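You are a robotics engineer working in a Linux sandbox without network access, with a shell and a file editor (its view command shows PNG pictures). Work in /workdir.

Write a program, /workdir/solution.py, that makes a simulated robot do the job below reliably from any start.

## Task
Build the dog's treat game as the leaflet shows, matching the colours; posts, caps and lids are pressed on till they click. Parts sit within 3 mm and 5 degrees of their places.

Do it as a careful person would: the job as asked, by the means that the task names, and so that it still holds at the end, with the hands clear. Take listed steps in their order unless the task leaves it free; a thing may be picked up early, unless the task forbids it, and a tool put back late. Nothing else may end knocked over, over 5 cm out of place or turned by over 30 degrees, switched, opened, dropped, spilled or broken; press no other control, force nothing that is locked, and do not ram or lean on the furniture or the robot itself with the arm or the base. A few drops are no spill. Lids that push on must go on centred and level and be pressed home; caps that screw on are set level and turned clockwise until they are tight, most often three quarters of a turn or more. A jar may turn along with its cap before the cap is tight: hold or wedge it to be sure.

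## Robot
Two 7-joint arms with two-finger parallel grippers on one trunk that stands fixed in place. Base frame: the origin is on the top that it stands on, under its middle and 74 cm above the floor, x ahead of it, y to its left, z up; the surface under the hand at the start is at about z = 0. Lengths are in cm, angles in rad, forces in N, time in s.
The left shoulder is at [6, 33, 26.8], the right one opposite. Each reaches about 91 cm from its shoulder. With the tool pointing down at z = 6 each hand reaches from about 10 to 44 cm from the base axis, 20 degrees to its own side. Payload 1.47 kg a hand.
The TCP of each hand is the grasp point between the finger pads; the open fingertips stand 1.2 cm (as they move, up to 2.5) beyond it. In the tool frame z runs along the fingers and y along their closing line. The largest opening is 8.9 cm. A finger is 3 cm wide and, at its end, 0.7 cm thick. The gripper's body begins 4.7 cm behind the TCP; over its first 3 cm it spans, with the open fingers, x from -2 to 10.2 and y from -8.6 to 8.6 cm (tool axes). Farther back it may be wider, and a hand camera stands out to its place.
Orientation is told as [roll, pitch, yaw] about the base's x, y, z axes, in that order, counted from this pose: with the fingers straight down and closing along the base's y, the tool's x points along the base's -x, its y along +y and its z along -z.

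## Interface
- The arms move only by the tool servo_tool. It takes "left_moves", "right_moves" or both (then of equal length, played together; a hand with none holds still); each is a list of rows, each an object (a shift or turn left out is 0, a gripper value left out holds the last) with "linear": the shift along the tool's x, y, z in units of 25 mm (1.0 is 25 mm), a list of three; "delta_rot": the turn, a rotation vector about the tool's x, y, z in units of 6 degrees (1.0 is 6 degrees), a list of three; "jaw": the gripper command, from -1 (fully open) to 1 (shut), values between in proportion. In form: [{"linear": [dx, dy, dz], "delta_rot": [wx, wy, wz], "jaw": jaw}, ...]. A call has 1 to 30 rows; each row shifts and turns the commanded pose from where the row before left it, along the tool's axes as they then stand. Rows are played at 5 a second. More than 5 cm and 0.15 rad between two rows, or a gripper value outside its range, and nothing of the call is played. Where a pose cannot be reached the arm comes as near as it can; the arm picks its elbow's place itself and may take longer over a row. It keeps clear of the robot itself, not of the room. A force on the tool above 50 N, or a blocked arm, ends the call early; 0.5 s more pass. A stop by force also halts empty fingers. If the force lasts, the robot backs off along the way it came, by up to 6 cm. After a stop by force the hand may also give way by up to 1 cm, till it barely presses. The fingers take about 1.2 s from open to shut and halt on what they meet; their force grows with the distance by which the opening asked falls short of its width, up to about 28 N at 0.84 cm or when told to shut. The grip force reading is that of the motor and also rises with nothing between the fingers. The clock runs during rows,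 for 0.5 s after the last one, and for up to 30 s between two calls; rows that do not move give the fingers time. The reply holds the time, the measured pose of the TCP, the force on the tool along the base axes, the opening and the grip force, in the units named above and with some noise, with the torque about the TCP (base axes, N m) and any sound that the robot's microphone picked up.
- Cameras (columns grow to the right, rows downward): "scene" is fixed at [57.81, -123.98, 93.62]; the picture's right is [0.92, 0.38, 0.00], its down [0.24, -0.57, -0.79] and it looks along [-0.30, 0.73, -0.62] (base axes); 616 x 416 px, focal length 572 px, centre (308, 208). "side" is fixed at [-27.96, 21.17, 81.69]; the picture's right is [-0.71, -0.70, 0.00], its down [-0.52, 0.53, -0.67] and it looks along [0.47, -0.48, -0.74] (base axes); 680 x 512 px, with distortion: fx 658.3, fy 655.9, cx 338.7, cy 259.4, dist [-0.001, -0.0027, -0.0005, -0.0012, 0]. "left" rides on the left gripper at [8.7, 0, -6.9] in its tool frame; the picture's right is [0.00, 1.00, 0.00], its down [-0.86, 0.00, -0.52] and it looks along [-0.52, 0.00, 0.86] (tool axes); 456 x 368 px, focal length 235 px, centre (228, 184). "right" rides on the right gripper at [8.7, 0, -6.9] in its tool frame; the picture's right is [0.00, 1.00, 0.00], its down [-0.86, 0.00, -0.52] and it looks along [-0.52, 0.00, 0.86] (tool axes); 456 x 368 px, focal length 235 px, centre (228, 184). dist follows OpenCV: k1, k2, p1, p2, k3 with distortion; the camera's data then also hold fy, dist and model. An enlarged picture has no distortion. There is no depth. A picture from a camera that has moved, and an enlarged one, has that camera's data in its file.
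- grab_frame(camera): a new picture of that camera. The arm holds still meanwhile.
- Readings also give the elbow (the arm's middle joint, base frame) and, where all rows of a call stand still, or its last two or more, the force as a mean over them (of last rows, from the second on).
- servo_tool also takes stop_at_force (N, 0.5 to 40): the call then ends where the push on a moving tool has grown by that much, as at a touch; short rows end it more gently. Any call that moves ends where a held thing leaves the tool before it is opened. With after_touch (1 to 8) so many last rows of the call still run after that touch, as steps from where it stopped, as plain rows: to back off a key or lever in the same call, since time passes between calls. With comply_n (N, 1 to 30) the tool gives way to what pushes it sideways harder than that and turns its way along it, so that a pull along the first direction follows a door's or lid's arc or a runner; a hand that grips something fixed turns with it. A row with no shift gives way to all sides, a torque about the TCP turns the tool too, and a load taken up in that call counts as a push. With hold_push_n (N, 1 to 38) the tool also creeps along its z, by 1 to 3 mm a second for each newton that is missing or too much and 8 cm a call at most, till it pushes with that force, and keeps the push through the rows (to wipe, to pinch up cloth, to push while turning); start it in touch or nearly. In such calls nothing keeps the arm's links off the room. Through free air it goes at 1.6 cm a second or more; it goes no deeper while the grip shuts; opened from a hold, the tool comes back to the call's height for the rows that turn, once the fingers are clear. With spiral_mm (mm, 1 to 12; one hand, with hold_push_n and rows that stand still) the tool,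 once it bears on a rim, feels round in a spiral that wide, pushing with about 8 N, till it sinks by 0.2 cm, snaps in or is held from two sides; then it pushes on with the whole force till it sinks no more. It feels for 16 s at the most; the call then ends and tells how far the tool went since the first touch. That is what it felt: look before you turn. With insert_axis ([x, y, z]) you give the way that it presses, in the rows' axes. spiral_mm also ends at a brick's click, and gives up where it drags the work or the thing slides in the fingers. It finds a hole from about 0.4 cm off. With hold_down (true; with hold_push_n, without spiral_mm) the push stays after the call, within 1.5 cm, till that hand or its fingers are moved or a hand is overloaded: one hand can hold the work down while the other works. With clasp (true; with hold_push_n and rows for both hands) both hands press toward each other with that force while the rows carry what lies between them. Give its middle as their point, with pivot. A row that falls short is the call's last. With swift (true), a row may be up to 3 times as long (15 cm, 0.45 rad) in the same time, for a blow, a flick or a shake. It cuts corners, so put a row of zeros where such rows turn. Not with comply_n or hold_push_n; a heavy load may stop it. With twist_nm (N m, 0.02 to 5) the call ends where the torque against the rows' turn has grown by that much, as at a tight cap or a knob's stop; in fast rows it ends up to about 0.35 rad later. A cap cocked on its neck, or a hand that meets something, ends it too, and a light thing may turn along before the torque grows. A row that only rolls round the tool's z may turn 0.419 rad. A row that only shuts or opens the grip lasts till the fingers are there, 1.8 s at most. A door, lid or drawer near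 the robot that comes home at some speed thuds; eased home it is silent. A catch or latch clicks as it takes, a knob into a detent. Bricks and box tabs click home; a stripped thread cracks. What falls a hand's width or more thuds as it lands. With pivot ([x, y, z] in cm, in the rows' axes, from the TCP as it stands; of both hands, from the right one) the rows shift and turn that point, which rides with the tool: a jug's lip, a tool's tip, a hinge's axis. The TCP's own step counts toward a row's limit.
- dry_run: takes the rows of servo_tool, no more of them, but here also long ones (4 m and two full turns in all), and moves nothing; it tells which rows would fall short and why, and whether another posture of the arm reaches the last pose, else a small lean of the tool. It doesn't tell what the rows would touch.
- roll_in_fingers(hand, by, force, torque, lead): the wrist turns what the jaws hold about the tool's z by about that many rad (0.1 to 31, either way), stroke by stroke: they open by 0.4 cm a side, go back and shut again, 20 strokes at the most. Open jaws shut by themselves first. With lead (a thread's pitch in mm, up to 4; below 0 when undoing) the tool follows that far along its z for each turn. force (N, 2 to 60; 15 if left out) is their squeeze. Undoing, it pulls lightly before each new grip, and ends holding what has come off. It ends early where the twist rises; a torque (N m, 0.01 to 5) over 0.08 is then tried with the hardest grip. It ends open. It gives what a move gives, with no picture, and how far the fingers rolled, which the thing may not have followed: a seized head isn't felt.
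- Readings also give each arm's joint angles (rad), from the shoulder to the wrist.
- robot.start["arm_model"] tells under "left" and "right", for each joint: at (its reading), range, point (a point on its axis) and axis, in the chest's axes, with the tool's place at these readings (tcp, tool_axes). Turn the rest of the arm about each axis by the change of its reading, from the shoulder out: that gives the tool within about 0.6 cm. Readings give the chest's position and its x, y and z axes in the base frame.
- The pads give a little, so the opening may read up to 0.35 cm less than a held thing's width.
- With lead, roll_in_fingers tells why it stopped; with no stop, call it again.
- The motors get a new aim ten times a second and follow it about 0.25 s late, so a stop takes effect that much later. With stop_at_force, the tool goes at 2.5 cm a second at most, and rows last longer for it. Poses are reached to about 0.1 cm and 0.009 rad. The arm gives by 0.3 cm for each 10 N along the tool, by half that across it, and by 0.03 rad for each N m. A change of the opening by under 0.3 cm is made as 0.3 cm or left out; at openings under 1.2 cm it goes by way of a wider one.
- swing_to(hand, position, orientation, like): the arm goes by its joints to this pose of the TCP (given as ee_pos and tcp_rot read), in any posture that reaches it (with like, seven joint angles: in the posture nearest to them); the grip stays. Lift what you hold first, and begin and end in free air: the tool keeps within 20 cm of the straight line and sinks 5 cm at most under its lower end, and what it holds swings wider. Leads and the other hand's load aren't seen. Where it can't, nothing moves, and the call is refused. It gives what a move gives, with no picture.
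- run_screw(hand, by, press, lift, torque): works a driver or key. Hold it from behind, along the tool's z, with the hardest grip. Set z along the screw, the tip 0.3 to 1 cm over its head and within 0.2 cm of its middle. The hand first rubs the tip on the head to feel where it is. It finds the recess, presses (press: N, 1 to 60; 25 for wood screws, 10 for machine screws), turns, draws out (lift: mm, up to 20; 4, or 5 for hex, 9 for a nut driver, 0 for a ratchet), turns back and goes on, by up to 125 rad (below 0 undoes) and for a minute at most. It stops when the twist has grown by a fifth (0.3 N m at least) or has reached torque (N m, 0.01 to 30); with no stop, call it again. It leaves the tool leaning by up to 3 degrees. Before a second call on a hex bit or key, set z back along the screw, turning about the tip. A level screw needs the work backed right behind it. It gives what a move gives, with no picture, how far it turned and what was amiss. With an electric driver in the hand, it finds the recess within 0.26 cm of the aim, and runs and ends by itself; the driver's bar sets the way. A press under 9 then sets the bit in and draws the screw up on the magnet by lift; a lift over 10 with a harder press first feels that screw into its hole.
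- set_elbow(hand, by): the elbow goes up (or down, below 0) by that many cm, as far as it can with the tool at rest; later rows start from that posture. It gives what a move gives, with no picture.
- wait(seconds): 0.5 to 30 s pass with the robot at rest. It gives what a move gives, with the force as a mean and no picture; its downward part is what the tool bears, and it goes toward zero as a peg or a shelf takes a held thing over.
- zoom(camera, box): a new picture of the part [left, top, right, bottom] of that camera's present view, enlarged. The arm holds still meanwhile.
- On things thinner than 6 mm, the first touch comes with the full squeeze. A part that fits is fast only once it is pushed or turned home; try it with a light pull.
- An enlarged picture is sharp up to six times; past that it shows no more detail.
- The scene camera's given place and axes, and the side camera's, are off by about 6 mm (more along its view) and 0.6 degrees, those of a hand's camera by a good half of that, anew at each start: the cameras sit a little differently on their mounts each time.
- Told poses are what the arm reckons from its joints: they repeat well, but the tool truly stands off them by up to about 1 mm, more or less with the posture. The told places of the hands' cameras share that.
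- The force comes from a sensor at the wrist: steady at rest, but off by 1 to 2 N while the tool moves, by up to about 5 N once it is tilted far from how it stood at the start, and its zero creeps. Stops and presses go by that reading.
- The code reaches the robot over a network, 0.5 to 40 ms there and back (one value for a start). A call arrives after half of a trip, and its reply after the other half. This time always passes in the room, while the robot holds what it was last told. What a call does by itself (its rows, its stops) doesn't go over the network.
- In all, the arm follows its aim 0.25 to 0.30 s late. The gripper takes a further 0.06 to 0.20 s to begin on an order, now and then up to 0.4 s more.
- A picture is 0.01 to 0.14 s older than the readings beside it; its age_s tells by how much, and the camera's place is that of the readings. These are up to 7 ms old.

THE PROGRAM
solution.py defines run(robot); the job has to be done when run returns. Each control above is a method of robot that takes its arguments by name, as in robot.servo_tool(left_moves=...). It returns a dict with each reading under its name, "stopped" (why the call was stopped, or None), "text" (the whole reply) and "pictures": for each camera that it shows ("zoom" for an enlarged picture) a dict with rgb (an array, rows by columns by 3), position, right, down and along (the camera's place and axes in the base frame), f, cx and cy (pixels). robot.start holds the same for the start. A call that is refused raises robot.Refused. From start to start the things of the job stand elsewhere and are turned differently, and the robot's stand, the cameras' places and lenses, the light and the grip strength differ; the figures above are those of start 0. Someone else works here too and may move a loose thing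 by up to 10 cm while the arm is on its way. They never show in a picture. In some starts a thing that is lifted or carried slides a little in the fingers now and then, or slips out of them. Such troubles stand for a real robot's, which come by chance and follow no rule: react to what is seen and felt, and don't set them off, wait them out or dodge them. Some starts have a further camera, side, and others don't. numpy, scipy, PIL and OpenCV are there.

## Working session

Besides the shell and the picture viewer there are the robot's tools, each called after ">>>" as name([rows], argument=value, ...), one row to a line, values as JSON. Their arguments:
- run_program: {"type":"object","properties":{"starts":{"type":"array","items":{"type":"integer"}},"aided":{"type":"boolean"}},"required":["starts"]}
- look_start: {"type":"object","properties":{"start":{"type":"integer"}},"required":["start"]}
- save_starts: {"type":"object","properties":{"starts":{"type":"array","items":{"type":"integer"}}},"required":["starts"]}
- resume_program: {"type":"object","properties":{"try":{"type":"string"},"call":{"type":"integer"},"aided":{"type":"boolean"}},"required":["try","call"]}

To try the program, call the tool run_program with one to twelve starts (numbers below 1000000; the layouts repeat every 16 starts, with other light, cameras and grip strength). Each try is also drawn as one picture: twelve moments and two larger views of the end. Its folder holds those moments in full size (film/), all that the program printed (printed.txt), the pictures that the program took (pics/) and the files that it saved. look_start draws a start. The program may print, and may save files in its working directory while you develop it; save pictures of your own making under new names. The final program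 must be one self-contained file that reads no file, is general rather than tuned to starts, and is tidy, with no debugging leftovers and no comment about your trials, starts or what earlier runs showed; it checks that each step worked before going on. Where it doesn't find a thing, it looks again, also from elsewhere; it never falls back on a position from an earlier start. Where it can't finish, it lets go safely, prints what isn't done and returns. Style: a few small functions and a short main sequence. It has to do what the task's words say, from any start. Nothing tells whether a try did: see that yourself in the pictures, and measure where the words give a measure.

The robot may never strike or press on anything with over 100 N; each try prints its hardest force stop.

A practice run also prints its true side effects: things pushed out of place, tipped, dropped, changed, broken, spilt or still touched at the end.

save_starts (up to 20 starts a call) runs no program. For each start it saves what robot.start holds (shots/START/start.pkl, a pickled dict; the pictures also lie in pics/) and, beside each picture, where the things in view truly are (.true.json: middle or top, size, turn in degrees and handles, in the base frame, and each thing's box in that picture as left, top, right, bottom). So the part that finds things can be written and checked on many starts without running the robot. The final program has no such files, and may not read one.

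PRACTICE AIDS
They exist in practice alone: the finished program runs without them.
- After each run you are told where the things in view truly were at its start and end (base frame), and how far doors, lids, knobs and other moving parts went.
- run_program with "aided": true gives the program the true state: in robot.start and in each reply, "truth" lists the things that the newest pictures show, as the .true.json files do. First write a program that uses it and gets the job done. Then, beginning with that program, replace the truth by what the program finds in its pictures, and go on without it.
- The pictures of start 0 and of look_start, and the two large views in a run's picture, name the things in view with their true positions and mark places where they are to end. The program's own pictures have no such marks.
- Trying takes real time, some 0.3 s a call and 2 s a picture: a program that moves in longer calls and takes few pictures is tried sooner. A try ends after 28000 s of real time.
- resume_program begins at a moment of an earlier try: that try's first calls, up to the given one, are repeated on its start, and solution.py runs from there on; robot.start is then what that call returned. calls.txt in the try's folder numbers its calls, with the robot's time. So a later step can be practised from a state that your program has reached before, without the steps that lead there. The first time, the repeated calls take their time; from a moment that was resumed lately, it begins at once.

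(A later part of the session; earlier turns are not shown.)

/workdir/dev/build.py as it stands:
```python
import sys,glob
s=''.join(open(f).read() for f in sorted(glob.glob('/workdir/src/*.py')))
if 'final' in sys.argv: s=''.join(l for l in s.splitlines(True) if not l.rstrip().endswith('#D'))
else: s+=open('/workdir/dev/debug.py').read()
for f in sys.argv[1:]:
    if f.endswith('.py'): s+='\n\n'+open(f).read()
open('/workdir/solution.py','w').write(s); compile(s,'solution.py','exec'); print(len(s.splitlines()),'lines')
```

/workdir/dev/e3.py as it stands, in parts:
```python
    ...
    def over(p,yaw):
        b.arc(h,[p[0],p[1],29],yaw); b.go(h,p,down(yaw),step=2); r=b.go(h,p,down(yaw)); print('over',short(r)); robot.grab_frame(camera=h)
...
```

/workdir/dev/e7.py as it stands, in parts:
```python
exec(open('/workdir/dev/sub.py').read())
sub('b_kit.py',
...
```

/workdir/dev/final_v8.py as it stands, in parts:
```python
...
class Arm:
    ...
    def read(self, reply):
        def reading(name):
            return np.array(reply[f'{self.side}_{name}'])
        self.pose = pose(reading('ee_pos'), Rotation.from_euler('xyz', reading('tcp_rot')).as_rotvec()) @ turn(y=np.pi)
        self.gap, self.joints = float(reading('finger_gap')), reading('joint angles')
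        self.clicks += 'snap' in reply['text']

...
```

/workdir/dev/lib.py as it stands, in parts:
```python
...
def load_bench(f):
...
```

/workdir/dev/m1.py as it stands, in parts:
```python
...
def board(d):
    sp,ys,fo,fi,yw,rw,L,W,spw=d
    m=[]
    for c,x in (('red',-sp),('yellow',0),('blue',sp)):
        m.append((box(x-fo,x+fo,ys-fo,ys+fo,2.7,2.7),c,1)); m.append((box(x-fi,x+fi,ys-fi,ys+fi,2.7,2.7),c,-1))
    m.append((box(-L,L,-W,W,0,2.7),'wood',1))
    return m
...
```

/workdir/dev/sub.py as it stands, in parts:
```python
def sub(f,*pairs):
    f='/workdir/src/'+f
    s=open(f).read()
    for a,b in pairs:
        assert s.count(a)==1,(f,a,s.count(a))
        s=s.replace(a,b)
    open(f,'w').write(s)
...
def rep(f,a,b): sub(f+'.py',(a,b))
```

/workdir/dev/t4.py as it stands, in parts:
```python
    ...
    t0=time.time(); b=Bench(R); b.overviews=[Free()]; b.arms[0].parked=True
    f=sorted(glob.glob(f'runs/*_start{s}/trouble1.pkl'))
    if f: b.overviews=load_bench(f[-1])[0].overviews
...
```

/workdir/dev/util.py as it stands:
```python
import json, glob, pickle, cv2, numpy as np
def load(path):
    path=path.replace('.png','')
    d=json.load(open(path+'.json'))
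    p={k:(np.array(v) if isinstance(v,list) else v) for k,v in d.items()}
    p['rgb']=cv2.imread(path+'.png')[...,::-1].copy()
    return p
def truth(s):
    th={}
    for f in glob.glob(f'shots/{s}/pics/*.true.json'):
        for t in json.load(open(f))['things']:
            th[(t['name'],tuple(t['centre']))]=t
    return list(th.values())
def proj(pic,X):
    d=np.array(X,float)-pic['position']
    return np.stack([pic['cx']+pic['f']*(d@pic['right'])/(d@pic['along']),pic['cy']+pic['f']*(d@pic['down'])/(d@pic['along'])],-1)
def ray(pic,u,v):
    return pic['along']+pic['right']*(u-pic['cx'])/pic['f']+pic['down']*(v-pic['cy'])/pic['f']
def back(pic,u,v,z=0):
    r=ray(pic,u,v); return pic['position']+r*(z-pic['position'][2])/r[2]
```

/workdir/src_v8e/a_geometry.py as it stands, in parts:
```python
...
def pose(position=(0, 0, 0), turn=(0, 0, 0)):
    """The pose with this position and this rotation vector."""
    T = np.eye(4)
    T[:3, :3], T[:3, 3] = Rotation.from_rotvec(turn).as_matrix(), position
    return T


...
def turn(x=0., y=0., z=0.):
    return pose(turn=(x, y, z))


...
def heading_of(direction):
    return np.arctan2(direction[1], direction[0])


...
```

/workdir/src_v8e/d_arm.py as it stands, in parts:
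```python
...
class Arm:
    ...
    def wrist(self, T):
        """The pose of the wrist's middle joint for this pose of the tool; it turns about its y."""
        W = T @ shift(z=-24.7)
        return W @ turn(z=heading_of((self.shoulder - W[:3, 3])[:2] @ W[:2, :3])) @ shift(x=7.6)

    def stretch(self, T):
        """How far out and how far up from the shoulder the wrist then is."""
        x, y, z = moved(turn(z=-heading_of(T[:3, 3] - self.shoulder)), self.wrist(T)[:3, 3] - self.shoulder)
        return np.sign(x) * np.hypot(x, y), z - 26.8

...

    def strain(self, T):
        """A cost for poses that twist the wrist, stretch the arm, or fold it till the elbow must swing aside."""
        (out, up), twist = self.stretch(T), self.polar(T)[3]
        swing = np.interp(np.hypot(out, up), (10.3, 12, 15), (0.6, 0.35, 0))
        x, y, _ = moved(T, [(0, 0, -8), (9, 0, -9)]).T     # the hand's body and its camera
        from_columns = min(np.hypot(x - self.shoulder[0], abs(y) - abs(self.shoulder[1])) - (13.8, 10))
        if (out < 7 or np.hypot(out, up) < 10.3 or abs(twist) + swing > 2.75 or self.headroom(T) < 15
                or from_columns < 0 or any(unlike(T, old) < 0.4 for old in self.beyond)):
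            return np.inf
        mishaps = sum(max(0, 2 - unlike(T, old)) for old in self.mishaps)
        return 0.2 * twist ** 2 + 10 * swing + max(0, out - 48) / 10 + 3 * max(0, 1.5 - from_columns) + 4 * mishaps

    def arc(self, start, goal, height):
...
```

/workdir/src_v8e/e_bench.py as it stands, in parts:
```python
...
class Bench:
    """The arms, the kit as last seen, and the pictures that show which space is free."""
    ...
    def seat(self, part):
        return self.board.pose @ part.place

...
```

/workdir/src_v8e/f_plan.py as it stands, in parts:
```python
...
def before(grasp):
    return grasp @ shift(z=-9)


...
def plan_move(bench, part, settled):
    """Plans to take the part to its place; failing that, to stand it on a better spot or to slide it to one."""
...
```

>>> resume_program(try="059_start6010", call=494)

```text
start 6010: the program ran to its end; ended at 750 s after 3 calls; force stops 0; side effects: hiding cup1 is still touched; picture: runs/062_start6010/film.png
truly, at the start (base frame, cm): treat game board middle [23.8, -23.0, 1.4], turned -81.0 degrees; green cup middle [29.3, -43.3, 2.3], turned 101.0 degrees; green cup middle [35.5, -56.5, 2.3], turned 71.0 degrees; green cup middle [30.6, -66.9, 2.3], turned 81.0 degrees; treat tube middle [18.5, -46.7, 5.0], turned -70.0 degrees; treat tube middle [21.8, -64.2, 5.0], turned -118.0 degrees; red post middle [17.4, 15.8, 6.0], turned -114.0 degrees; red post cap middle [15.7, 6.2, 1.0], turned -51.0 degrees; yellow post middle [8.7, 2.8, 6.0], turned -57.0 degrees; yellow post cap middle [24.3, 4.5, 1.0], turned -85.0 degrees; blue post middle [12.5, -3.2, 6.0], turned -115.0 degrees; blue post cap middle [20.0, -1.6, 1.0], turned -84.0 degrees; orange lid middle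 [43.5, -0.8, 0.8], turned 98.0 degrees; orange lid middle [26.4, 14.3, 0.8], turned 107.0 degrees; leaflet middle [62.0, -23.5, 13.3], turned -98.0 degrees
truly, at the end (base frame, cm): treat game board middle [23.7, -23.2, 1.4], turned -81.0 degrees; green cup middle [29.3, -43.3, 2.3], turned 101.0 degrees; green cup middle [27.5, -27.8, 19.9], turned 60.0 degrees; green cup middle [18.0, -14.4, 4.2], turned -88.0 degrees; treat tube middle [28.5, -27.4, 9.1], turned 99.0 degrees; treat tube middle [26.9, -17.9, 9.1], turned 99.0 degrees; red post middle [26.1, -13.0, 6.9], turned -81.0 degrees; red post cap middle [26.1, -13.0, 12.7], turned 9.0 degrees; yellow post middle [27.7, -22.5, 6.9], turned -81.0 degrees; yellow post cap middle [27.7, -22.5, 12.7], turned -81.0 degrees; blue post middle [29.2, -32.0, 6.9], turned 99.0 degrees; blue post cap middle [29.2, -32.0, 12.7], turned 99.0 degrees; orange lid middle [28.5, -27.4, 13.8], turned 170.0 degrees; orange lid middle [26.9, -17.9, 13.8], turned 142.0 degrees; leaflet middle [62.0, -23.5, 13.3], turned -98.0 degrees
time_s: 749.6
left_ee_pos: [33.12, 39.93, 45.04]
left_tcp_rot: [0.005, 0.002, -2.887]
left_force: [0.2, -1.2, -1.1]
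left_moment: [0.19, 0.03, 0.0]
left_finger_gap: 0.0
left_grasp_force: 22.8
left_joint angles: [-0.122, -0.567, -0.077, 1.906, -0.037, 1.799, 0.058]
left_elbow: [-5.31, 32.0, 54.28]
right_ee_pos: [27.44, -27.55, 23.65]
right_tcp_rot: [0.04, 0.464, 2.351]
right_force: [0.3, -0.2, -0.2]
right_moment: [0.04, 0.04, 0.0]
right_finger_gap: 1.89
right_grasp_force: 28.5
right_joint angles: [-1.278, -1.504, 0.747, 2.58, -2.337, -1.445, 3.058]
right_elbow: [1.0, -4.2, 32.6]
right hand out of reach, approached as far as the arm can: row 13 (row 13: the arm would meet the robot's body; short by 1.5 cm and 0.017 rad)
right joints allow a turn about the tool's z of: [0.0, 0.0]
chest position: [0.01, -0.01, 26.78]
chest axes: [[1.0, 0.0, 0.0], [0.0, 1.0, 0.0], [0.0, 0.0, 1.0]]
```

```bash
cd /workdir; cat dev/debug.py; cat > solution.py <<'E'
def run(robot):
    print('\n'.join(l for l in robot.start['text'].splitlines() if l.startswith('right') or 'stop' in l))
E
```

```text
# ---- debugging
np.set_printoptions(precision=2,suppress=True,linewidth=200)
_L={'n':0,'t':0,'truth':[],'pic':0}
def log(*a):
    with open('log.txt','a') as f: f.write(' '.join(f'{x:.2f}' if isinstance(x,(float,np.floating)) else str(x) for x in a)+'\n')
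def log_reply(arm,r):
    _L['t']=r['time_s']; _L['truth']=r.get('truth') or _L['truth']
    extra=[l for l in r['text'].split('\n') if not l.startswith(('left','right','chest','time_s','truth','stopped')) and l.strip()]
    h=arm.side
    with open('moves.txt','a') as f: f.write(f"t={r['time_s']} {h} p={r[h+'_ee_pos']} F={r[h+'_force']} gap={r[h+'_finger_gap']} q={r[h+'_joint angles']} el={r[h+'_elbow']} {(r['stopped'] or '')[:200]} {extra}\n")
    if (r['stopped'] and 'as much as was asked' not in r['stopped']) or any('heard' in e for e in extra): log('   !',f"t={r['time_s']}",(r['stopped'] or '')[:110],[e[:80] for e in extra if 'heard' in e])
def log_fit(bench,thing,views,share,*Ts):
    _L['pic']+=1
    log(f"fit#{_L['pic']} t={_L['t']}",thing,share,thing.centre(),np.degrees(heading_of(thing.pose[:,0])),*[f"{T[:3,3]}{np.degrees(turn_of(T if T[2,2]>0 else turn(x=np.pi)@T))}" for T in Ts])
    if thing.name!='board' and _L['truth'] and len(views)>=3:
        t=min(_L['truth'],key=lambda t:norm(thing.centre()-t['centre'])); log('    truth',t['name'],thing.centre()-t['centre'],t['tilt'],round(np.degrees(np.arccos(np.clip(thing.pose[2,2],-1,1)))))
    v=views[-1]; im=np.clip(v.rgb,0,255).astype(np.uint8)[...,::-1].copy()
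    for c,P,n in v.outline(thing,bench.others(thing)):
        for u in v.project(moved(thing.pose,P)): cv2.circle(im,tuple(int(k) for k in np.round(u)),1,(255,0,255),-1)
    cv2.imwrite(f"fit{_L['pic']:03d}.jpg",im)
def log_trouble(bench,part,trouble):
    import pickle
    _L['n']+=1
    log('TROUBLE',_L['n'],f"t={_L['t']}",part,trouble)
    def vw(v): return dict(told=v.told,f=v.f,centre=v.centre,size=v.size,free=np.packbits(v.free>0.5),side=v.arm and v.arm.side)
    pickle.dump(dict(board=bench.board.pose,parts=[(p.pose,bool(p.base),p.clicked) for p in bench.parts],part=part and bench.parts.index(part),truth=_L['truth'],
        arms=[{k:v for k,v in vars(a).items() if k not in ('robot','load')} for a in bench.arms],views=[vw(v) for v in bench.overviews]),open(f"trouble{_L['n']}.pkl",'wb'))
```

>>> resume_program(try="059_start6010", call=474)

```text
start 6010: the program ran to its end; ended at 706 s after 0 calls; force stops 0; side effects: none; picture: runs/063_start6010/film.png
truly, at the start (base frame, cm): treat game board middle [23.8, -23.0, 1.4], turned -81.0 degrees; green cup middle [29.3, -43.3, 2.3], turned 101.0 degrees; green cup middle [35.5, -56.5, 2.3], turned 71.0 degrees; green cup middle [30.6, -66.9, 2.3], turned 81.0 degrees; treat tube middle [18.5, -46.7, 5.0], turned -70.0 degrees; treat tube middle [21.8, -64.2, 5.0], turned -118.0 degrees; red post middle [17.4, 15.8, 6.0], turned -114.0 degrees; red post cap middle [15.7, 6.2, 1.0], turned -51.0 degrees; yellow post middle [8.7, 2.8, 6.0], turned -57.0 degrees; yellow post cap middle [24.3, 4.5, 1.0], turned -85.0 degrees; blue post middle [12.5, -3.2, 6.0], turned -115.0 degrees; blue post cap middle [20.0, -1.6, 1.0], turned -84.0 degrees; orange lid middle [43.5, -0.8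, 0.8], turned 98.0 degrees; orange lid middle [26.4, 14.3, 0.8], turned 107.0 degrees; leaflet middle [62.0, -23.5, 13.3], turned -98.0 degrees
truly, at the end (base frame, cm): treat game board middle [23.7, -23.2, 1.4], turned -81.0 degrees; green cup middle [29.3, -43.3, 2.3], turned 101.0 degrees; green cup middle [35.5, -56.5, 2.3], turned 71.0 degrees; green cup middle [18.0, -14.4, 4.2], turned -88.0 degrees; treat tube middle [28.5, -27.4, 9.1], turned 99.0 degrees; treat tube middle [26.9, -17.9, 9.1], turned 99.0 degrees; red post middle [26.1, -13.0, 6.9], turned -81.0 degrees; red post cap middle [26.1, -13.0, 12.7], turned 9.0 degrees; yellow post middle [27.7, -22.5, 6.9], turned -81.0 degrees; yellow post cap middle [27.7, -22.5, 12.7], turned -81.0 degrees; blue post middle [29.2, -32.0, 6.9], turned 99.0 degrees; blue post cap middle [29.2, -32.0, 12.7], turned 99.0 degrees; orange lid middle [28.5, -27.4, 13.8], turned 170.0 degrees; orange lid middle [26.9, -17.9, 13.8], turned 142.0 degrees
right_ee_pos: [18.08, -14.45, 25.99]
right_tcp_rot: [0.0, 0.018, -0.482]
right_force: [0.1, -0.1, -0.1]
right_moment: [0.03, 0.01, -0.01]
right_finger_gap: 3.04
right_grasp_force: 0.2
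right_joint angles: [0.834, -0.941, 0.099, 2.663, 0.099, 1.421, -1.782]
right_elbow: [-8.2, -47.9, 48.3]
right hand out of reach, approached as far as the arm can: row 1
```

>>> resume_program(try="059_start6010", call=491)

```text
start 6010: the program ran to its end; ended at 743 s after 0 calls; force stops 0; side effects: hiding cup1 is still touched; picture: runs/064_start6010/film.png
truly, at the start (base frame, cm): treat game board middle [23.8, -23.0, 1.4], turned -81.0 degrees; green cup middle [29.3, -43.3, 2.3], turned 101.0 degrees; green cup middle [35.5, -56.5, 2.3], turned 71.0 degrees; green cup middle [30.6, -66.9, 2.3], turned 81.0 degrees; treat tube middle [18.5, -46.7, 5.0], turned -70.0 degrees; treat tube middle [21.8, -64.2, 5.0], turned -118.0 degrees; red post middle [17.4, 15.8, 6.0], turned -114.0 degrees; red post cap middle [15.7, 6.2, 1.0], turned -51.0 degrees; yellow post middle [8.7, 2.8, 6.0], turned -57.0 degrees; yellow post cap middle [24.3, 4.5, 1.0], turned -85.0 degrees; blue post middle [12.5, -3.2, 6.0], turned -115.0 degrees; blue post cap middle [20.0, -1.6, 1.0], turned -84.0 degrees; orange lid middle [43.5, -0.8, 0.8], turned 98.0 degrees; orange lid middle [26.4, 14.3, 0.8], turned 107.0 degrees; leaflet middle [62.0, -23.5, 13.3], turned -98.0 degrees
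truly, at the end (base frame, cm): treat game board middle [23.7, -23.2, 1.4], turned -81.0 degrees; green cup middle [29.3, -43.3, 2.3], turned 101.0 degrees; green cup middle [35.5, -56.5, 5.4], turned 71.0 degrees; green cup middle [18.0, -14.4, 4.2], turned -88.0 degrees; treat tube middle [28.5, -27.4, 9.1], turned 99.0 degrees; treat tube middle [26.9, -17.9, 9.1], turned 99.0 degrees; red post middle [26.1, -13.0, 6.9], turned -81.0 degrees; red post cap middle [26.1, -13.0, 12.7], turned 9.0 degrees; yellow post middle [27.7, -22.5, 6.9], turned -81.0 degrees; yellow post cap middle [27.7, -22.5, 12.7], turned -81.0 degrees; blue post middle [29.2, -32.0, 6.9], turned 99.0 degrees; blue post cap middle [29.2, -32.0, 12.7], turned 99.0 degrees; orange lid middle [28.5, -27.4, 13.8], turned 170.0 degrees; orange lid middle [26.9, -17.9, 13.8], turned 142.0 degrees; leaflet middle [62.0, -23.5, 13.3], turned -98.0 degrees
right_ee_pos: [34.89, -56.0, 9.05]
right_tcp_rot: [0.005, 0.601, 2.536]
right_force: [0.4, 0.3, -0.7]
right_moment: [-0.06, 0.02, -0.03]
right_finger_gap: 1.89
right_grasp_force: 28.5
right_joint angles: [0.394, -0.613, -1.408, 2.808, -1.986, 0.337, 1.368]
right_elbow: [-6.9, -44.0, 51.3]
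right joints allow a turn about the tool's z of: [2.094, -5.934]
```

```bash
cd /workdir; cp dev/final_v8.py solution.py; cat > dev/t52.py <<'E'
import glob,re,numpy as np,os,sys
for d in sorted(glob.glob('runs/0*_start*')):
    n=int(d[5:8])
    if n<int(sys.argv[1]) or not os.path.exists(d+'/moves.txt'): continue
    log=open(d+'/log.txt').read()
    rows=[(float(t),s,np.array(eval(p)),np.array(eval(q))) for t,s,p,q in re.findall(r't=([\d.]+) (\w+) p=(\[.*?\]) F=.*?q=(\[.*?\])',open(d+'/moves.txt').read())]
    if not rows or rows[-1][0]<600: continue
    q=np.array([r[3] for r in rows]); t=np.array([r[0] for r in rows])
    bad=abs(q[:,4])>1.2
    ep=[f"{t[i]:.0f}" for i in range(1,len(t)) if bad[i] and not bad[i-1]]
    print(d[5:],int(d.split('start')[1])%16,'drops',log.count('test drop')+log.count('slipped'),f'j3 {abs(q[:,2]).max():.1f} j5 {abs(q[:,4]).max():.1f} j6min {q[:,5].min():.1f}',ep[:8], 'end',rows[-1][0])
E
python3 dev/t52.py 25 | awk '$4<3' | head -80
```

```text
026_start68 4 drops 1 j3 0.9 j5 1.3 j6min 0.4 ['884'] end 1113.5
027_start69 5 drops 1 j3 1.0 j5 1.6 j6min -1.2 ['676', '782', '847', '859', '864'] end 926.0
028_start69 5 drops 1 j3 0.6 j5 1.8 j6min -0.5 ['651', '674'] end 743.9
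029_start77 13 drops 2 j3 1.1 j5 1.1 j6min -1.3 [] end 855.9
030_start74 10 drops 0 j3 2.7 j5 2.1 j6min -0.3 ['1590', '2101'] end 2281.7
032_start68 4 drops 0 j3 0.8 j5 1.3 j6min 0.3 ['1813', '1853', '1900'] end 2098.1Traceback (most recent call last):
  File "/workdir/dev/t52.py", line 5, in <module>
    log=open(d+'/log.txt').read()
        ~~~~^^^^^^^^^^^^^^
FileNotFoundError: [Errno 2] No such file or directory: 'runs/033_start74/log.txt'
```

```bash
cd /workdir; sed -i "s/not os.path.exists(d+'\/moves.txt')/not os.path.exists(d+'\/moves.txt') or not os.path.exists(d+'\/log.txt')/" dev/t52.py; python3 dev/t52.py 10 | awk '$4<3' | head -90
```

```text
012_start1 1 drops 0 j3 1.7 j5 0.8 j6min 0.4 [] end 716.8
012_start4 4 drops 0 j3 1.2 j5 1.2 j6min 0.4 [] end 693.5
014_start5 5 drops 0 j3 1.2 j5 0.8 j6min 0.4 [] end 780.3
014_start6 6 drops 0 j3 1.2 j5 1.2 j6min 0.4 [] end 662.9
014_start7 7 drops 0 j3 0.8 j5 0.4 j6min 0.5 [] end 656.0
017_start3 3 drops 2 j3 1.3 j5 2.2 j6min -1.3 ['396'] end 776.2
018_start2 2 drops 2 j3 0.7 j5 0.8 j6min -1.3 [] end 1069.8
018_start3 3 drops 2 j3 0.9 j5 0.9 j6min -1.3 [] end 803.2
018_start9 9 drops 2 j3 1.0 j5 0.7 j6min -1.3 [] end 747.1
020_start50 2 drops 0 j3 0.9 j5 0.7 j6min 0.4 [] end 818.3
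020_start51 3 drops 0 j3 0.9 j5 1.1 j6min 0.4 [] end 905.7
020_start54 6 drops 0 j3 1.2 j5 0.7 j6min 0.4 [] end 772.1
020_start55 7 drops 0 j3 2.3 j5 0.5 j6min -0.6 [] end 1090.3
020_start58 10 drops 0 j3 1.0 j5 0.5 j6min -0.2 [] end 831.3
020_start60 12 drops 0 j3 2.3 j5 1.8 j6min 0.1 ['701'] end 766.7
020_start61 13 drops 0 j3 1.0 j5 0.9 j6min 0.4 [] end 814.7
020_start62 14 drops 0 j3 1.8 j5 0.8 j6min -0.2 [] end 857.2
024_start77 13 drops 1 j3 2.8 j5 0.8 j6min 0.4 [] end 1064.0
026_start68 4 drops 1 j3 0.9 j5 1.3 j6min 0.4 ['884'] end 1113.5
027_start69 5 drops 1 j3 1.0 j5 1.6 j6min -1.2 ['676', '782', '847', '859', '864'] end 926.0
028_start69 5 drops 1 j3 0.6 j5 1.8 j6min -0.5 ['651', '674'] end 743.9
029_start77 13 drops 2 j3 1.1 j5 1.1 j6min -1.3 [] end 855.9
030_start74 10 drops 0 j3 2.7 j5 2.1 j6min -0.3 ['1590', '2101'] end 2281.7
032_start68 4 drops 0 j3 0.8 j5 1.3 j6min 0.3 ['1813', '1853', '1900'] end 2098.1
034_start80 0 drops 1 j3 1.1 j5 0.8 j6min 0.4 [] end 968.9
034_start81 1 drops 0 j3 3.1 j5 1.3 j6min 0.4 ['297'] end 738.4
034_start83 3 drops 0 j3 1.8 j5 1.1 j6min 0.2 [] end 919.3
034_start85 5 drops 0 j3 0.8 j5 0.5 j6min 0.4 [] end 841.1
034_start87 7 drops 0 j3 3.0 j5 0.9 j6min 0.4 [] end 823.4
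034_start89 9 drops 0 j3 1.2 j5 0.6 j6min 0.4 [] end 794.3
034_start91 11 drops 2 j3 0.7 j5 0.4 j6min 0.4 [] end 911.9
034_start95 15 drops 1 j3 3.1 j5 1.1 j6min -1.1 [] end 996.3
036_start81 1 drops 1 j3 2.9 j5 1.1 j6min 0.4 [] end 898.3
037_start103 7 drops 2 j3 1.7 j5 0.6 j6min 0.5 [] end 966.7
037_start106 10 drops 0 j3 1.7 j5 1.2 j6min -0.5 [] end 781.7
037_start108 12 drops 1 j3 1.6 j5 1.8 j6min 0.5 ['168', '172', '361', '868'] end 982.8
037_start109 13 drops 0 j3 1.8 j5 3.1 j6min -1.7 ['871'] end 950.4
037_start110 14 drops 1 j3 1.8 j5 2.2 j6min 0.2 ['791'] end 860.5
037_start96 0 drops 1 j3 1.1 j5 0.9 j6min -1.1 [] end 956.0
037_start97 1 drops 0 j3 0.9 j5 0.7 j6min 0.4 [] end 810.8
039_start4003 3 drops 0 j3 2.0 j5 1.0 j6min 0.3 [] end 940.2
039_start4009 9 drops 0 j3 1.3 j5 0.7 j6min 0.4 [] end 1443.8
040_start4005 5 drops 0 j3 0.8 j5 0.5 j6min 0.4 [] end 807.1
040_start4009 9 drops 0 j3 1.3 j5 0.8 j6min 0.4 [] end 780.5
040_start74 10 drops 0 j3 1.7 j5 2.4 j6min 0.1 ['692', '748'] end 805.4
049_start13 13 drops 2 j3 2.7 j5 1.5 j6min 0.1 ['282', '348', '1009', '1198', '1270'] end 1832.7
050_start13 13 drops 0 j3 3.0 j5 1.1 j6min 0.7 [] end 891.1
051_start13 13 drops 0 j3 3.0 j5 1.4 j6min 0.4 ['494'] end 771.0
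055_start15 15 drops 2 j3 1.1 j5 3.1 j6min -1.7 ['358'] end 1083.0
055_start3 3 drops 0 j3 0.9 j5 0.9 j6min 0.5 [] end 858.8
055_start50 2 drops 2 j3 1.2 j5 1.4 j6min 0.2 ['564', '607'] end 1374.3
055_start8 8 drops 2 j3 1.2 j5 1.2 j6min -1.1 [] end 1683.3
058_start30 14 drops 2 j3 1.4 j5 1.2 j6min 0.0 ['379'] end 1667.8
```

```bash
cd /workdir; f(){ awk -v a=$2 -v b=$3 '{t=substr($1,3)+0; if(t>=a&&t<=b) print}' runs/$1/moves.txt | sed -E 's/F=\[[^]]*\] //; s/ el=.*\] (.*)\[.*/ \1/; s/ right//' | cut -c1-150; echo; }; f 040_start74 675 722; f 037_start110 772 812; f 037_start109 850 885
```

```text
t=675.3 p=[18.04, -14.48, 26.04] gap=3.89 q=[0.85, -0.929, 0.075, 2.655, 0.096, 1.429, -1.766]  
t=676.2 p=[18.05, -14.52, 32.05] gap=3.89 q=[0.831, -0.895, 0.073, 2.468, 0.091, 1.583, -1.772]  
t=682.8 p=[31.27, -51.62, 32.0] gap=3.89 q=[-0.518, -1.073, -0.162, 2.763, -0.031, 0.887, -0.269]  
t=684.9 p=[30.4, -53.72, 13.43] gap=3.89 q=[-0.501, -0.696, -0.604, 3.159, -0.663, 0.079, 0.054]  
t=686.0 p=[30.4, -53.74, 13.47] gap=3.89 q=[-0.501, -0.698, -0.602, 3.159, -0.66, 0.082, 0.052]  
t=687.6 p=[30.39, -53.74, 13.47] gap=3.89 q=[-0.501, -0.698, -0.602, 3.159, -0.66, 0.082, 0.052]  
t=688.8 p=[31.23, -52.52, 13.42] gap=3.83 q=[-0.695, -0.667, -0.202, 3.157, -0.819, 0.058, 0.658]  
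t=692.1 p=[33.22, -54.41, 9.26] gap=3.89 q=[0.038, -0.398, -0.983, 2.859, -2.051, 0.204, 1.74]  
t=693.3 p=[33.2, -54.39, 9.25] gap=3.89 q=[0.037, -0.4, -0.983, 2.859, -2.049, 0.204, 1.738]  
t=695.8 p=[34.93, -55.95, 5.91] gap=3.89 q=[0.628, -0.279, -1.499, 2.721, -2.368, 0.232, 2.122]  
t=697.2 p=[34.92, -55.95, 5.91] gap=1.85 q=[0.628, -0.279, -1.499, 2.721, -2.368, 0.234, 2.122]  
t=698.9 p=[34.9, -55.87, 8.94] gap=1.85 q=[0.166, -0.272, -1.065, 2.752, -2.147, 0.145, 1.906]  
t=700.0 p=[34.91, -55.9, 8.98] gap=1.85 q=[-0.045, -0.183, -0.824, 2.709, -2.297, 0.065, 2.128]  
t=701.9 p=[34.9, -55.82, 23.91] gap=1.85 q=[-0.208, -0.833, -0.487, 2.843, -0.81, 0.572, 0.672]  
t=706.2 p=[18.93, -23.42, 20.02] gap=1.85 q=[0.555, -1.271, 0.726, 2.915, 0.091, 1.477, 1.656]  
t=707.4 p=[18.94, -23.42, 20.01] gap=1.85 q=[0.555, -1.271, 0.726, 2.915, 0.091, 1.477, 1.656]  
t=710.6 p=[19.04, -22.94, 10.98] gap=1.85 q=[0.707, -0.808, 0.787, 3.026, -0.028, 1.159, 2.079]  
t=712.0 p=[18.8, -23.1, 9.62] gap=1.85 q=[0.757, -0.702, 0.721, 3.035, -0.106, 1.115, 2.183]  
t=714.8 p=[18.99, -22.94, 8.57] gap=1.85 q=[0.737, -0.639, 0.728, 3.039, -0.138, 1.059, 2.227]  
t=717.7 p=[18.89, -23.3, 8.29] gap=1.85 q=[0.908, -0.768, 0.518, 3.129, -0.164, 1.038, 2.227]  
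t=719.3 p=[19.07, -23.38, 7.84] gap=1.85 q=[0.911, -0.724, 0.485, 3.128, -0.208, 1.014, 2.255] stopped in row 4 (right hand): the force on the tool ch
t=720.5 p=[19.06, -23.38, 7.84] gap=3.04 q=[0.911, -0.724, 0.487, 3.128, -0.208, 1.014, 2.255]  

t=772.2 p=[19.34, -25.71, 7.89] gap=3.04 q=[0.805, -0.737, 0.492, 3.129, -0.175, 1.059, 2.307]  
t=773.9 p=[18.01, -23.5, 15.64] gap=3.04 q=[0.871, -0.906, 0.457, 2.953, -0.129, 1.398, 2.217]  
t=775.1 p=[18.01, -23.49, 15.61] gap=3.04 q=[0.869, -0.902, 0.459, 2.953, -0.129, 1.396, 2.218]  
t=776.7 p=[18.07, -23.49, 25.95] gap=3.04 q=[0.848, -0.988, 0.367, 2.705, -0.209, 1.693, 2.086]  
t=777.8 p=[18.08, -23.48, 25.9] gap=3.04 q=[1.134, -0.916, 0.162, 2.693, -0.319, 1.754, 2.283]  
t=784.7 p=[18.07, -23.48, 25.9] gap=3.85 q=[1.133, -0.916, 0.162, 2.693, -0.319, 1.754, 2.283]  
t=785.6 p=[18.07, -23.51, 31.98] gap=3.85 q=[1.136, -0.897, 0.148, 2.515, -0.346, 1.902, 2.227]  
t=791.1 p=[30.6, -61.12, 13.54] gap=3.85 q=[0.454, -1.628, -1.306, 2.89, -1.901, 1.499, 1.246]  
t=792.2 p=[30.6, -61.15, 13.59] gap=3.85 q=[0.454, -1.628, -1.304, 2.889, -1.899, 1.499, 1.246]  
t=793.7 p=[30.6, -61.15, 13.59] gap=3.85 q=[0.454, -1.628, -1.304, 2.889, -1.899, 1.499, 1.246]  
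t=794.4 p=[30.32, -61.37, 13.38] gap=3.85 q=[0.396, -1.649, -1.33, 2.89, -1.894, 1.445, 1.129]  
t=797.0 p=[31.97, -63.66, 9.2] gap=3.85 q=[0.463, -1.621, -1.529, 2.817, -2.096, 1.375, 1.154]  
t=798.1 p=[31.92, -63.7, 9.2] gap=3.85 q=[0.459, -1.621, -1.529, 2.817, -2.096, 1.375, 1.152]  
t=800.4 p=[33.16, -65.49, 6.01] gap=3.85 q=[0.517, -1.63, -1.653, 2.737, -2.21, 1.319, 1.148]  
t=801.7 p=[33.16, -65.49, 6.0] gap=1.85 q=[0.517, -1.63, -1.655, 2.737, -2.211, 1.319, 1.148]  
t=803.5 p=[33.13, -65.47, 9.04] gap=1.85 q=[0.518, -1.635, -1.539, 2.744, -2.103, 1.367, 1.129]  
t=805.4 p=[33.13, -65.5, 9.05] gap=1.85 q=[0.552, -0.312, -1.604, 2.608, -1.969, 0.227, 1.733]  
t=806.9 p=[32.94, -65.44, 23.99] gap=1.85 q=[0.014, -0.756, -0.852, 2.646, -1.117, 0.677, 0.908]  

t=850.6 p=[16.84, -71.33, 36.09] gap=0.0 q=[-1.079, -0.442, -0.253, 2.136, 0.075, 1.239, -0.047]  
t=854.8 p=[39.99, -53.82, 35.99] gap=0.0 q=[-0.77, -0.447, 0.26, 2.145, -0.077, 1.229, 0.052]  
t=855.9 p=[39.97, -53.84, 35.99] gap=0.0 q=[-0.771, -0.447, 0.258, 2.145, -0.077, 1.229, 0.052]  
t=866.7 p=[39.97, -53.84, 35.98] gap=3.87 q=[-0.771, -0.447, 0.258, 2.145, -0.077, 1.229, 0.052]  
t=871.3 p=[23.73, -58.68, 12.65] gap=3.87 q=[-0.431, -1.066, -1.412, 3.105, -1.874, 0.377, 0.635]  
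t=872.4 p=[23.72, -58.71, 12.67] gap=3.87 q=[-0.431, -1.066, -1.41, 3.105, -1.871, 0.379, 0.634]  
t=873.9 p=[23.72, -58.71, 12.67] gap=3.87 q=[-0.431, -1.066, -1.41, 3.105, -1.871, 0.379, 0.634]  
t=874.7 p=[23.96, -58.3, 12.64] gap=3.87 q=[-0.431, -1.089, -1.386, 3.122, -1.908, 0.421, 0.716]  
t=877.3 p=[26.41, -60.82, 8.92] gap=3.87 q=[-0.031, -1.154, -1.648, 2.967, -2.253, 0.585, 1.004]  
t=878.4 p=[26.4, -60.8, 8.93] gap=3.87 q=[-0.031, -1.154, -1.646, 2.967, -2.253, 0.585, 1.004]  
t=880.7 p=[28.4, -62.71, 5.95] gap=3.87 q=[0.182, -1.236, -1.799, 2.861, -2.41, 0.674, 1.108]  
t=882.0 p=[28.4, -62.71, 5.95] gap=1.87 q=[0.182, -1.236, -1.799, 2.861, -2.41, 0.674, 1.108]  
t=883.8 p=[28.42, -62.68, 9.02] gap=1.87 q=[0.119, -1.194, -1.655, 2.889, -2.248, 0.649, 1.063]  
```

```bash
cd /workdir; cat dev/lib.py; cat > dev/t53.py <<'E'
exec(open('/workdir/dev/lib.py').read())
import pickle
st=pickle.load(open('shots/0/start.pkl','rb'))
m=st['arm_model']['right']
for k,v in m.items(): print(k,v)
E
python3 dev/t53.py
```

```text
import sys,os,glob,json,time
sys.path.insert(0,'/workdir/dev')
from util import load, truth
exec(''.join(open(f).read() for f in sorted(glob.glob('/workdir/src/*.py'))))
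np.set_printoptions(precision=2,suppress=True,linewidth=160)
def yaw_of(T): return np.degrees(np.arctan2(T[1,0],T[0,0]))
def draw(view,things,sc=2,others=()):
    im=cv2.resize(np.clip(view.rgb,0,255).astype(np.uint8)[...,::-1],None,fx=sc,fy=sc,interpolation=cv2.INTER_CUBIC).copy()
    things=[t for t in things if t.pose is not None]
    for t in things:
        for c,P,n in view.outline(t,[o for o in [*things,*others] if o is not t]):
            for u in view.project(moved(t.pose,P)): cv2.circle(im,tuple(np.round((u+0.5)*sc-0.5).astype(int)),1 if sc>1.5 else 0,(255,0,255),-1)
    return im
def tile(ims,cols,out='dev/a.png'):
    H=max(i.shape[0] for i in ims);W=max(i.shape[1] for i in ims)
    M=np.zeros(((len(ims)+cols-1)//cols*H,cols*W,3),np.uint8)
    for k,i in enumerate(ims): M[k//cols*H:k//cols*H+i.shape[0],k%cols*W:k%cols*W+i.shape[1]]=i
    cv2.imwrite(out,M)
def log(*a): print(*[f'{x:.2f}' if isinstance(x,(float,np.floating)) else x for x in a])
def load_bench(f):
    import pickle
    d=pickle.load(open(f,'rb')); b=object.__new__(Bench); b.board,b.parts=Thing('board','wood'),parts_in_order(); b.board.pose=d['board']
    for p,(T,base,c) in zip(b.parts,d['parts']):
        p.base=b.board if base else None; p.clicked=c
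        if T is not None: p.pose=T
    b.arms=[]
    for a in d['arms']:
        x=object.__new__(Arm); x.table_hues=[TABLE_HUE]; vars(x).update(a); x.beyond=[]; b.arms.append(x)
    b.arm=b.arms[1]; b.overviews=[]
    for v in d['views']:
        x=object.__new__(View); vars(x).update(v); x.arm={'left':b.arms[0],'right':b.arms[1],None:None}[v['side']]
        x.free=np.float32(np.unpackbits(v['free'])[:np.prod(v['size'])].reshape(v['size'][::-1])); b.overviews.append(x)
    return b,(b.parts[d['part']] if d['part'] is not None else None),d['truth']
MOUNT=pose((8.7,0,-6.9),Rotation.from_matrix(np.array([[0,1,0],[-0.857,0,-0.515],[-0.515,0,0.857]]).T).as_rotvec())
def load_view(b,f,gap=0.,wide=None):
    p=load(f); w=load(wide) if wide else p
    arm=b.arms[0 if 'left' in (wide or f) else 1]; arm.pose=camera_pose(w)@inv(MOUNT); arm.gap=gap
    return View(p,arm)
at [-1.51721, -0.25133, -0.02985, 2.21046, -0.0075, 1.18159, 1.59855]
range [[-3.05433, 3.05433], [-2.02458, 2.05949], [-3.05433, 3.05433], [-0.05236, 3.15905], [-3.05433, 3.05433], [-1.65806, 3.10669], [-3.05433, 3.05433]]
point [[6.0, -33.0, 0.0], [6.0, -33.0, 0.0], [5.61, -25.72, 28.38], [5.73, -30.81, 29.69], [6.62, -65.43, 23.89], [6.62, -65.43, 23.89], [6.84, -73.03, 14.19]]
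axis [[0.0, 0.0, 1.0], [0.9986, 0.0535, 0.0], [-0.0133, 0.2483, 0.9686], [0.9997, 0.0247, 0.0074], [0.0256, -0.9251, -0.3787], [0.9996, 0.0275, 0.0004], [0.0004, -0.0007, -1.0]]
slides [False, False, False, False, False, False, False]
tcp [6.84, -73.04, -0.79]
tool_axes [[-1.0, 0.0002, -0.0004], [0.0002, 1.0, -0.0007], [0.0004, -0.0007, -1.0]]
```

```bash
cd /workdir; cat dev/sub.py; python3 - <<'E'
exec(open('/workdir/dev/sub.py').read())
rep('d_arm','''    def strain(self, T):
        """A cost for poses that twist the wrist, stretch the arm, or fold it till the elbow must swing aside."""
''','''    def bend(self, T):
        """The angle that the wrist is bent downward or sideways by; where it gets straight, it may turn over."""
        out, up = self.stretch(T)
        dip = np.arccos(min(1, (out ** 2 + up ** 2 + 346) / 70.2 / np.hypot(out, up))) + 0.22 - np.arctan2(up, out)
        forearm = turn(z=heading_of(self.wrist(T)[:3, 3] - self.shoulder)) @ turn(y=dip)
        _, sideways, upward = T[:3, 2] @ forearm[:3, :3]
        return np.hypot(sideways, min(0, upward))

    def strain(self, T):
        """A cost for poses that twist or straighten the wrist, stretch the arm, or fold it till the elbow swings."""
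''')
rep('d_arm','''        return 0.2 * twist ** 2 + 10 * swing + max(0, out - 48) / 10 + 3 * max(0, 1.5 - from_columns) + 4 * mishaps
''','''        return (0.2 * twist ** 2 + 12 * max(0, 0.35 - self.bend(T)) + 10 * swing + max(0, out - 48) / 10
                + 3 * max(0, 1.5 - from_columns) + 4 * mishaps)
''')
E
cat > dev/t54.py <<'E'
exec(open('/workdir/dev/lib.py').read())
def log(*a):
    global last; last=a
class R:
    class Refused(Exception): pass
Arm.read=lambda s,r:None; Arm.reaches=lambda s,p:True; Arm.arc=lambda *a:[]; Arm.park=lambda s,c:setattr(s,'parked',True)
R.start=None
real=Arm.bend
for s in map(int,sys.argv[1:]):
  for mode in (0,1):
    t0=time.time(); b=Bench(R); b.arms[0].parked=True
    f=sorted(glob.glob(f'runs/*_start{s}/trouble1.pkl'))
    b.overviews=load_bench(f[-1])[0].overviews
    for a in b.arms: a.pose=np.eye(4); a.beyond=[]
    tr=truth(s)
    def P(q): return pose([*q['centre'][:2],0],(0,0,np.radians(q['yaw'])))
    b.board.pose=P([t for t in tr if 'board' in t['name']][0])
    for p in b.parts:
        q=[t for t in tr if t['name'].replace('post cap','cap').replace('treat ','')==str(p)][0]; tr.remove(q); p.pose=P(q)
    out=[]
    Arm.bend=real if mode else (lambda s,T:1)
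    for p in b.parts:
        if p.name in ('cup','tube'):
            pl=plan_move(b,p,False); pl.arm.parked=False; a=pl.arm
            if pl.grasp[2,2]>-0.99 or real(a,pl.grasp)<0.35:
                out.append(f"{p.name}/{a.side[0]}:{last[3]:.1f}{pl.move if pl.move!='build' else ''}(t{np.arccos(min(1,-pl.grasp[2,2])):.2f},w{last[5][3]:.1f}>{last[6][3]:.1f},b{real(a,pl.grasp):.2f}/{real(a,before(pl.grasp)):.2f},d{np.hypot(*a.stretch(before(pl.grasp))):.0f})")
        p.base=b.board; p.pose=b.seat(p)
    print(s,mode,*out)
E
python3 dev/t54.py 0 2 4 6 7 10 12 13 14
```

```text
def sub(f,*pairs):
    f='/workdir/src/'+f
    s=open(f).read()
    for a,b in pairs:
        assert s.count(a)==1,(f,a,s.count(a))
        s=s.replace(a,b)
    open(f,'w').write(s)
def between(f,a,b,new):
    f='/workdir/src/'+f
    s=open(f).read(); i=s.index(a); j=s.index(b,i) if b else len(s)
    open(f,'w').write(s[:i]+new+s[j:])

def rep(f,a,b): sub(f+'.py',(a,b))
0 0 cup/r:7.0(t0.60,w-1.0>1.5,b0.58/0.81,d19)
0 1 cup/r:7.0(t0.60,w-1.0>1.5,b0.58/0.81,d19)
2 0 tube/r:3.5(t0.30,w-0.7>1.1,b0.90/0.99,d24)
2 1 tube/r:3.5(t0.30,w-0.7>1.1,b0.90/0.99,d24)
4 0 cup/r:8.5(t0.75,w0.7>-1.4,b0.60/0.77,d13)
4 1 cup/r:8.5(t0.75,w0.7>-1.4,b0.60/0.77,d13)
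6 0 tube/r:3.5(t0.30,w-0.0>1.2,b0.91/0.99,d24)
6 1 tube/r:3.5(t0.30,w-0.0>1.2,b0.91/0.99,d24)
7 0 tube/r:1.7(t0.15,w-0.7>0.8,b0.83/0.97,d22) cup/r:4.2(t0.30,w-0.2>1.3,b0.77/0.93,d28) cup/r:13.0(t0.90,w0.4>-1.7,b0.46/0.59,d14)
7 1 tube/r:1.7(t0.15,w-0.7>0.8,b0.83/0.97,d22) cup/r:4.2(t0.30,w-0.2>1.3,b0.77/0.93,d28) cup/r:13.0(t0.90,w0.4>-1.7,b0.46/0.59,d14)
10 0 tube/r:1.8(t0.15,w-0.4>1.1,b0.83/0.97,d23) cup/r:7.0(t0.60,w-0.2>-1.5,b0.14/0.18,d13) cup/r:7.4(t0.60,w-0.3>1.7,b0.19/0.23,d17)
10 1 tube/r:1.8(t0.15,w-0.4>1.1,b0.83/0.97,d23) cup/r:7.0(t0.60,w-0.7>-1.5,b0.47/0.61,d20) cup/r:7.5(t0.60,w-0.8>1.7,b0.49/0.62,d24)
12 0 tube/r:4.9(t0.30,w2.5>-1.6,b0.42/0.75,d22) cup/r:7.7(t0.60,w-0.3>-1.5,b0.24/0.39,d11) cup/r:7.3(t0.60,w-0.1>1.6,b0.05/0.05,d22)
12 1 tube/r:4.9(t0.30,w2.5>-1.6,b0.42/0.75,d22) cup/r:7.8(t0.60,w0.8>-1.5,b0.50/0.68,d18) cup/r:7.4(t0.60,w-0.6>1.6,b0.39/0.45,d27)
13 0 tube/r:1.8(t0.15,w-0.8>1.0,b0.83/0.97,d22) cup/r:9.1(t0.75,w-0.0>1.5,b0.03/0.03,d14)
13 1 tube/r:1.8(t0.15,w-0.8>1.0,b0.83/0.97,d22) cup/r:9.1(t0.75,w0.5>1.5,b0.43/0.51,d18)
14 0 tube/r:1.7(t0.15,w-0.0>1.1,b0.82/0.96,d24) cup/r:7.4(t0.60,w0.9>-1.6,b0.56/0.75,d22) cup/r:8.7(t0.75,w-0.2>1.7,b0.20/0.24,d15)
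14 1 tube/r:1.7(t0.15,w-0.0>1.1,b0.82/0.96,d24) cup/r:7.4(t0.60,w0.9>-1.6,b0.56/0.75,d22) cup/r:8.8(t0.75,w-0.8>1.7,b0.60/0.67,d23)
```

```bash
cd /workdir; python3 dev/build.py
```

```text
1558 lines
```

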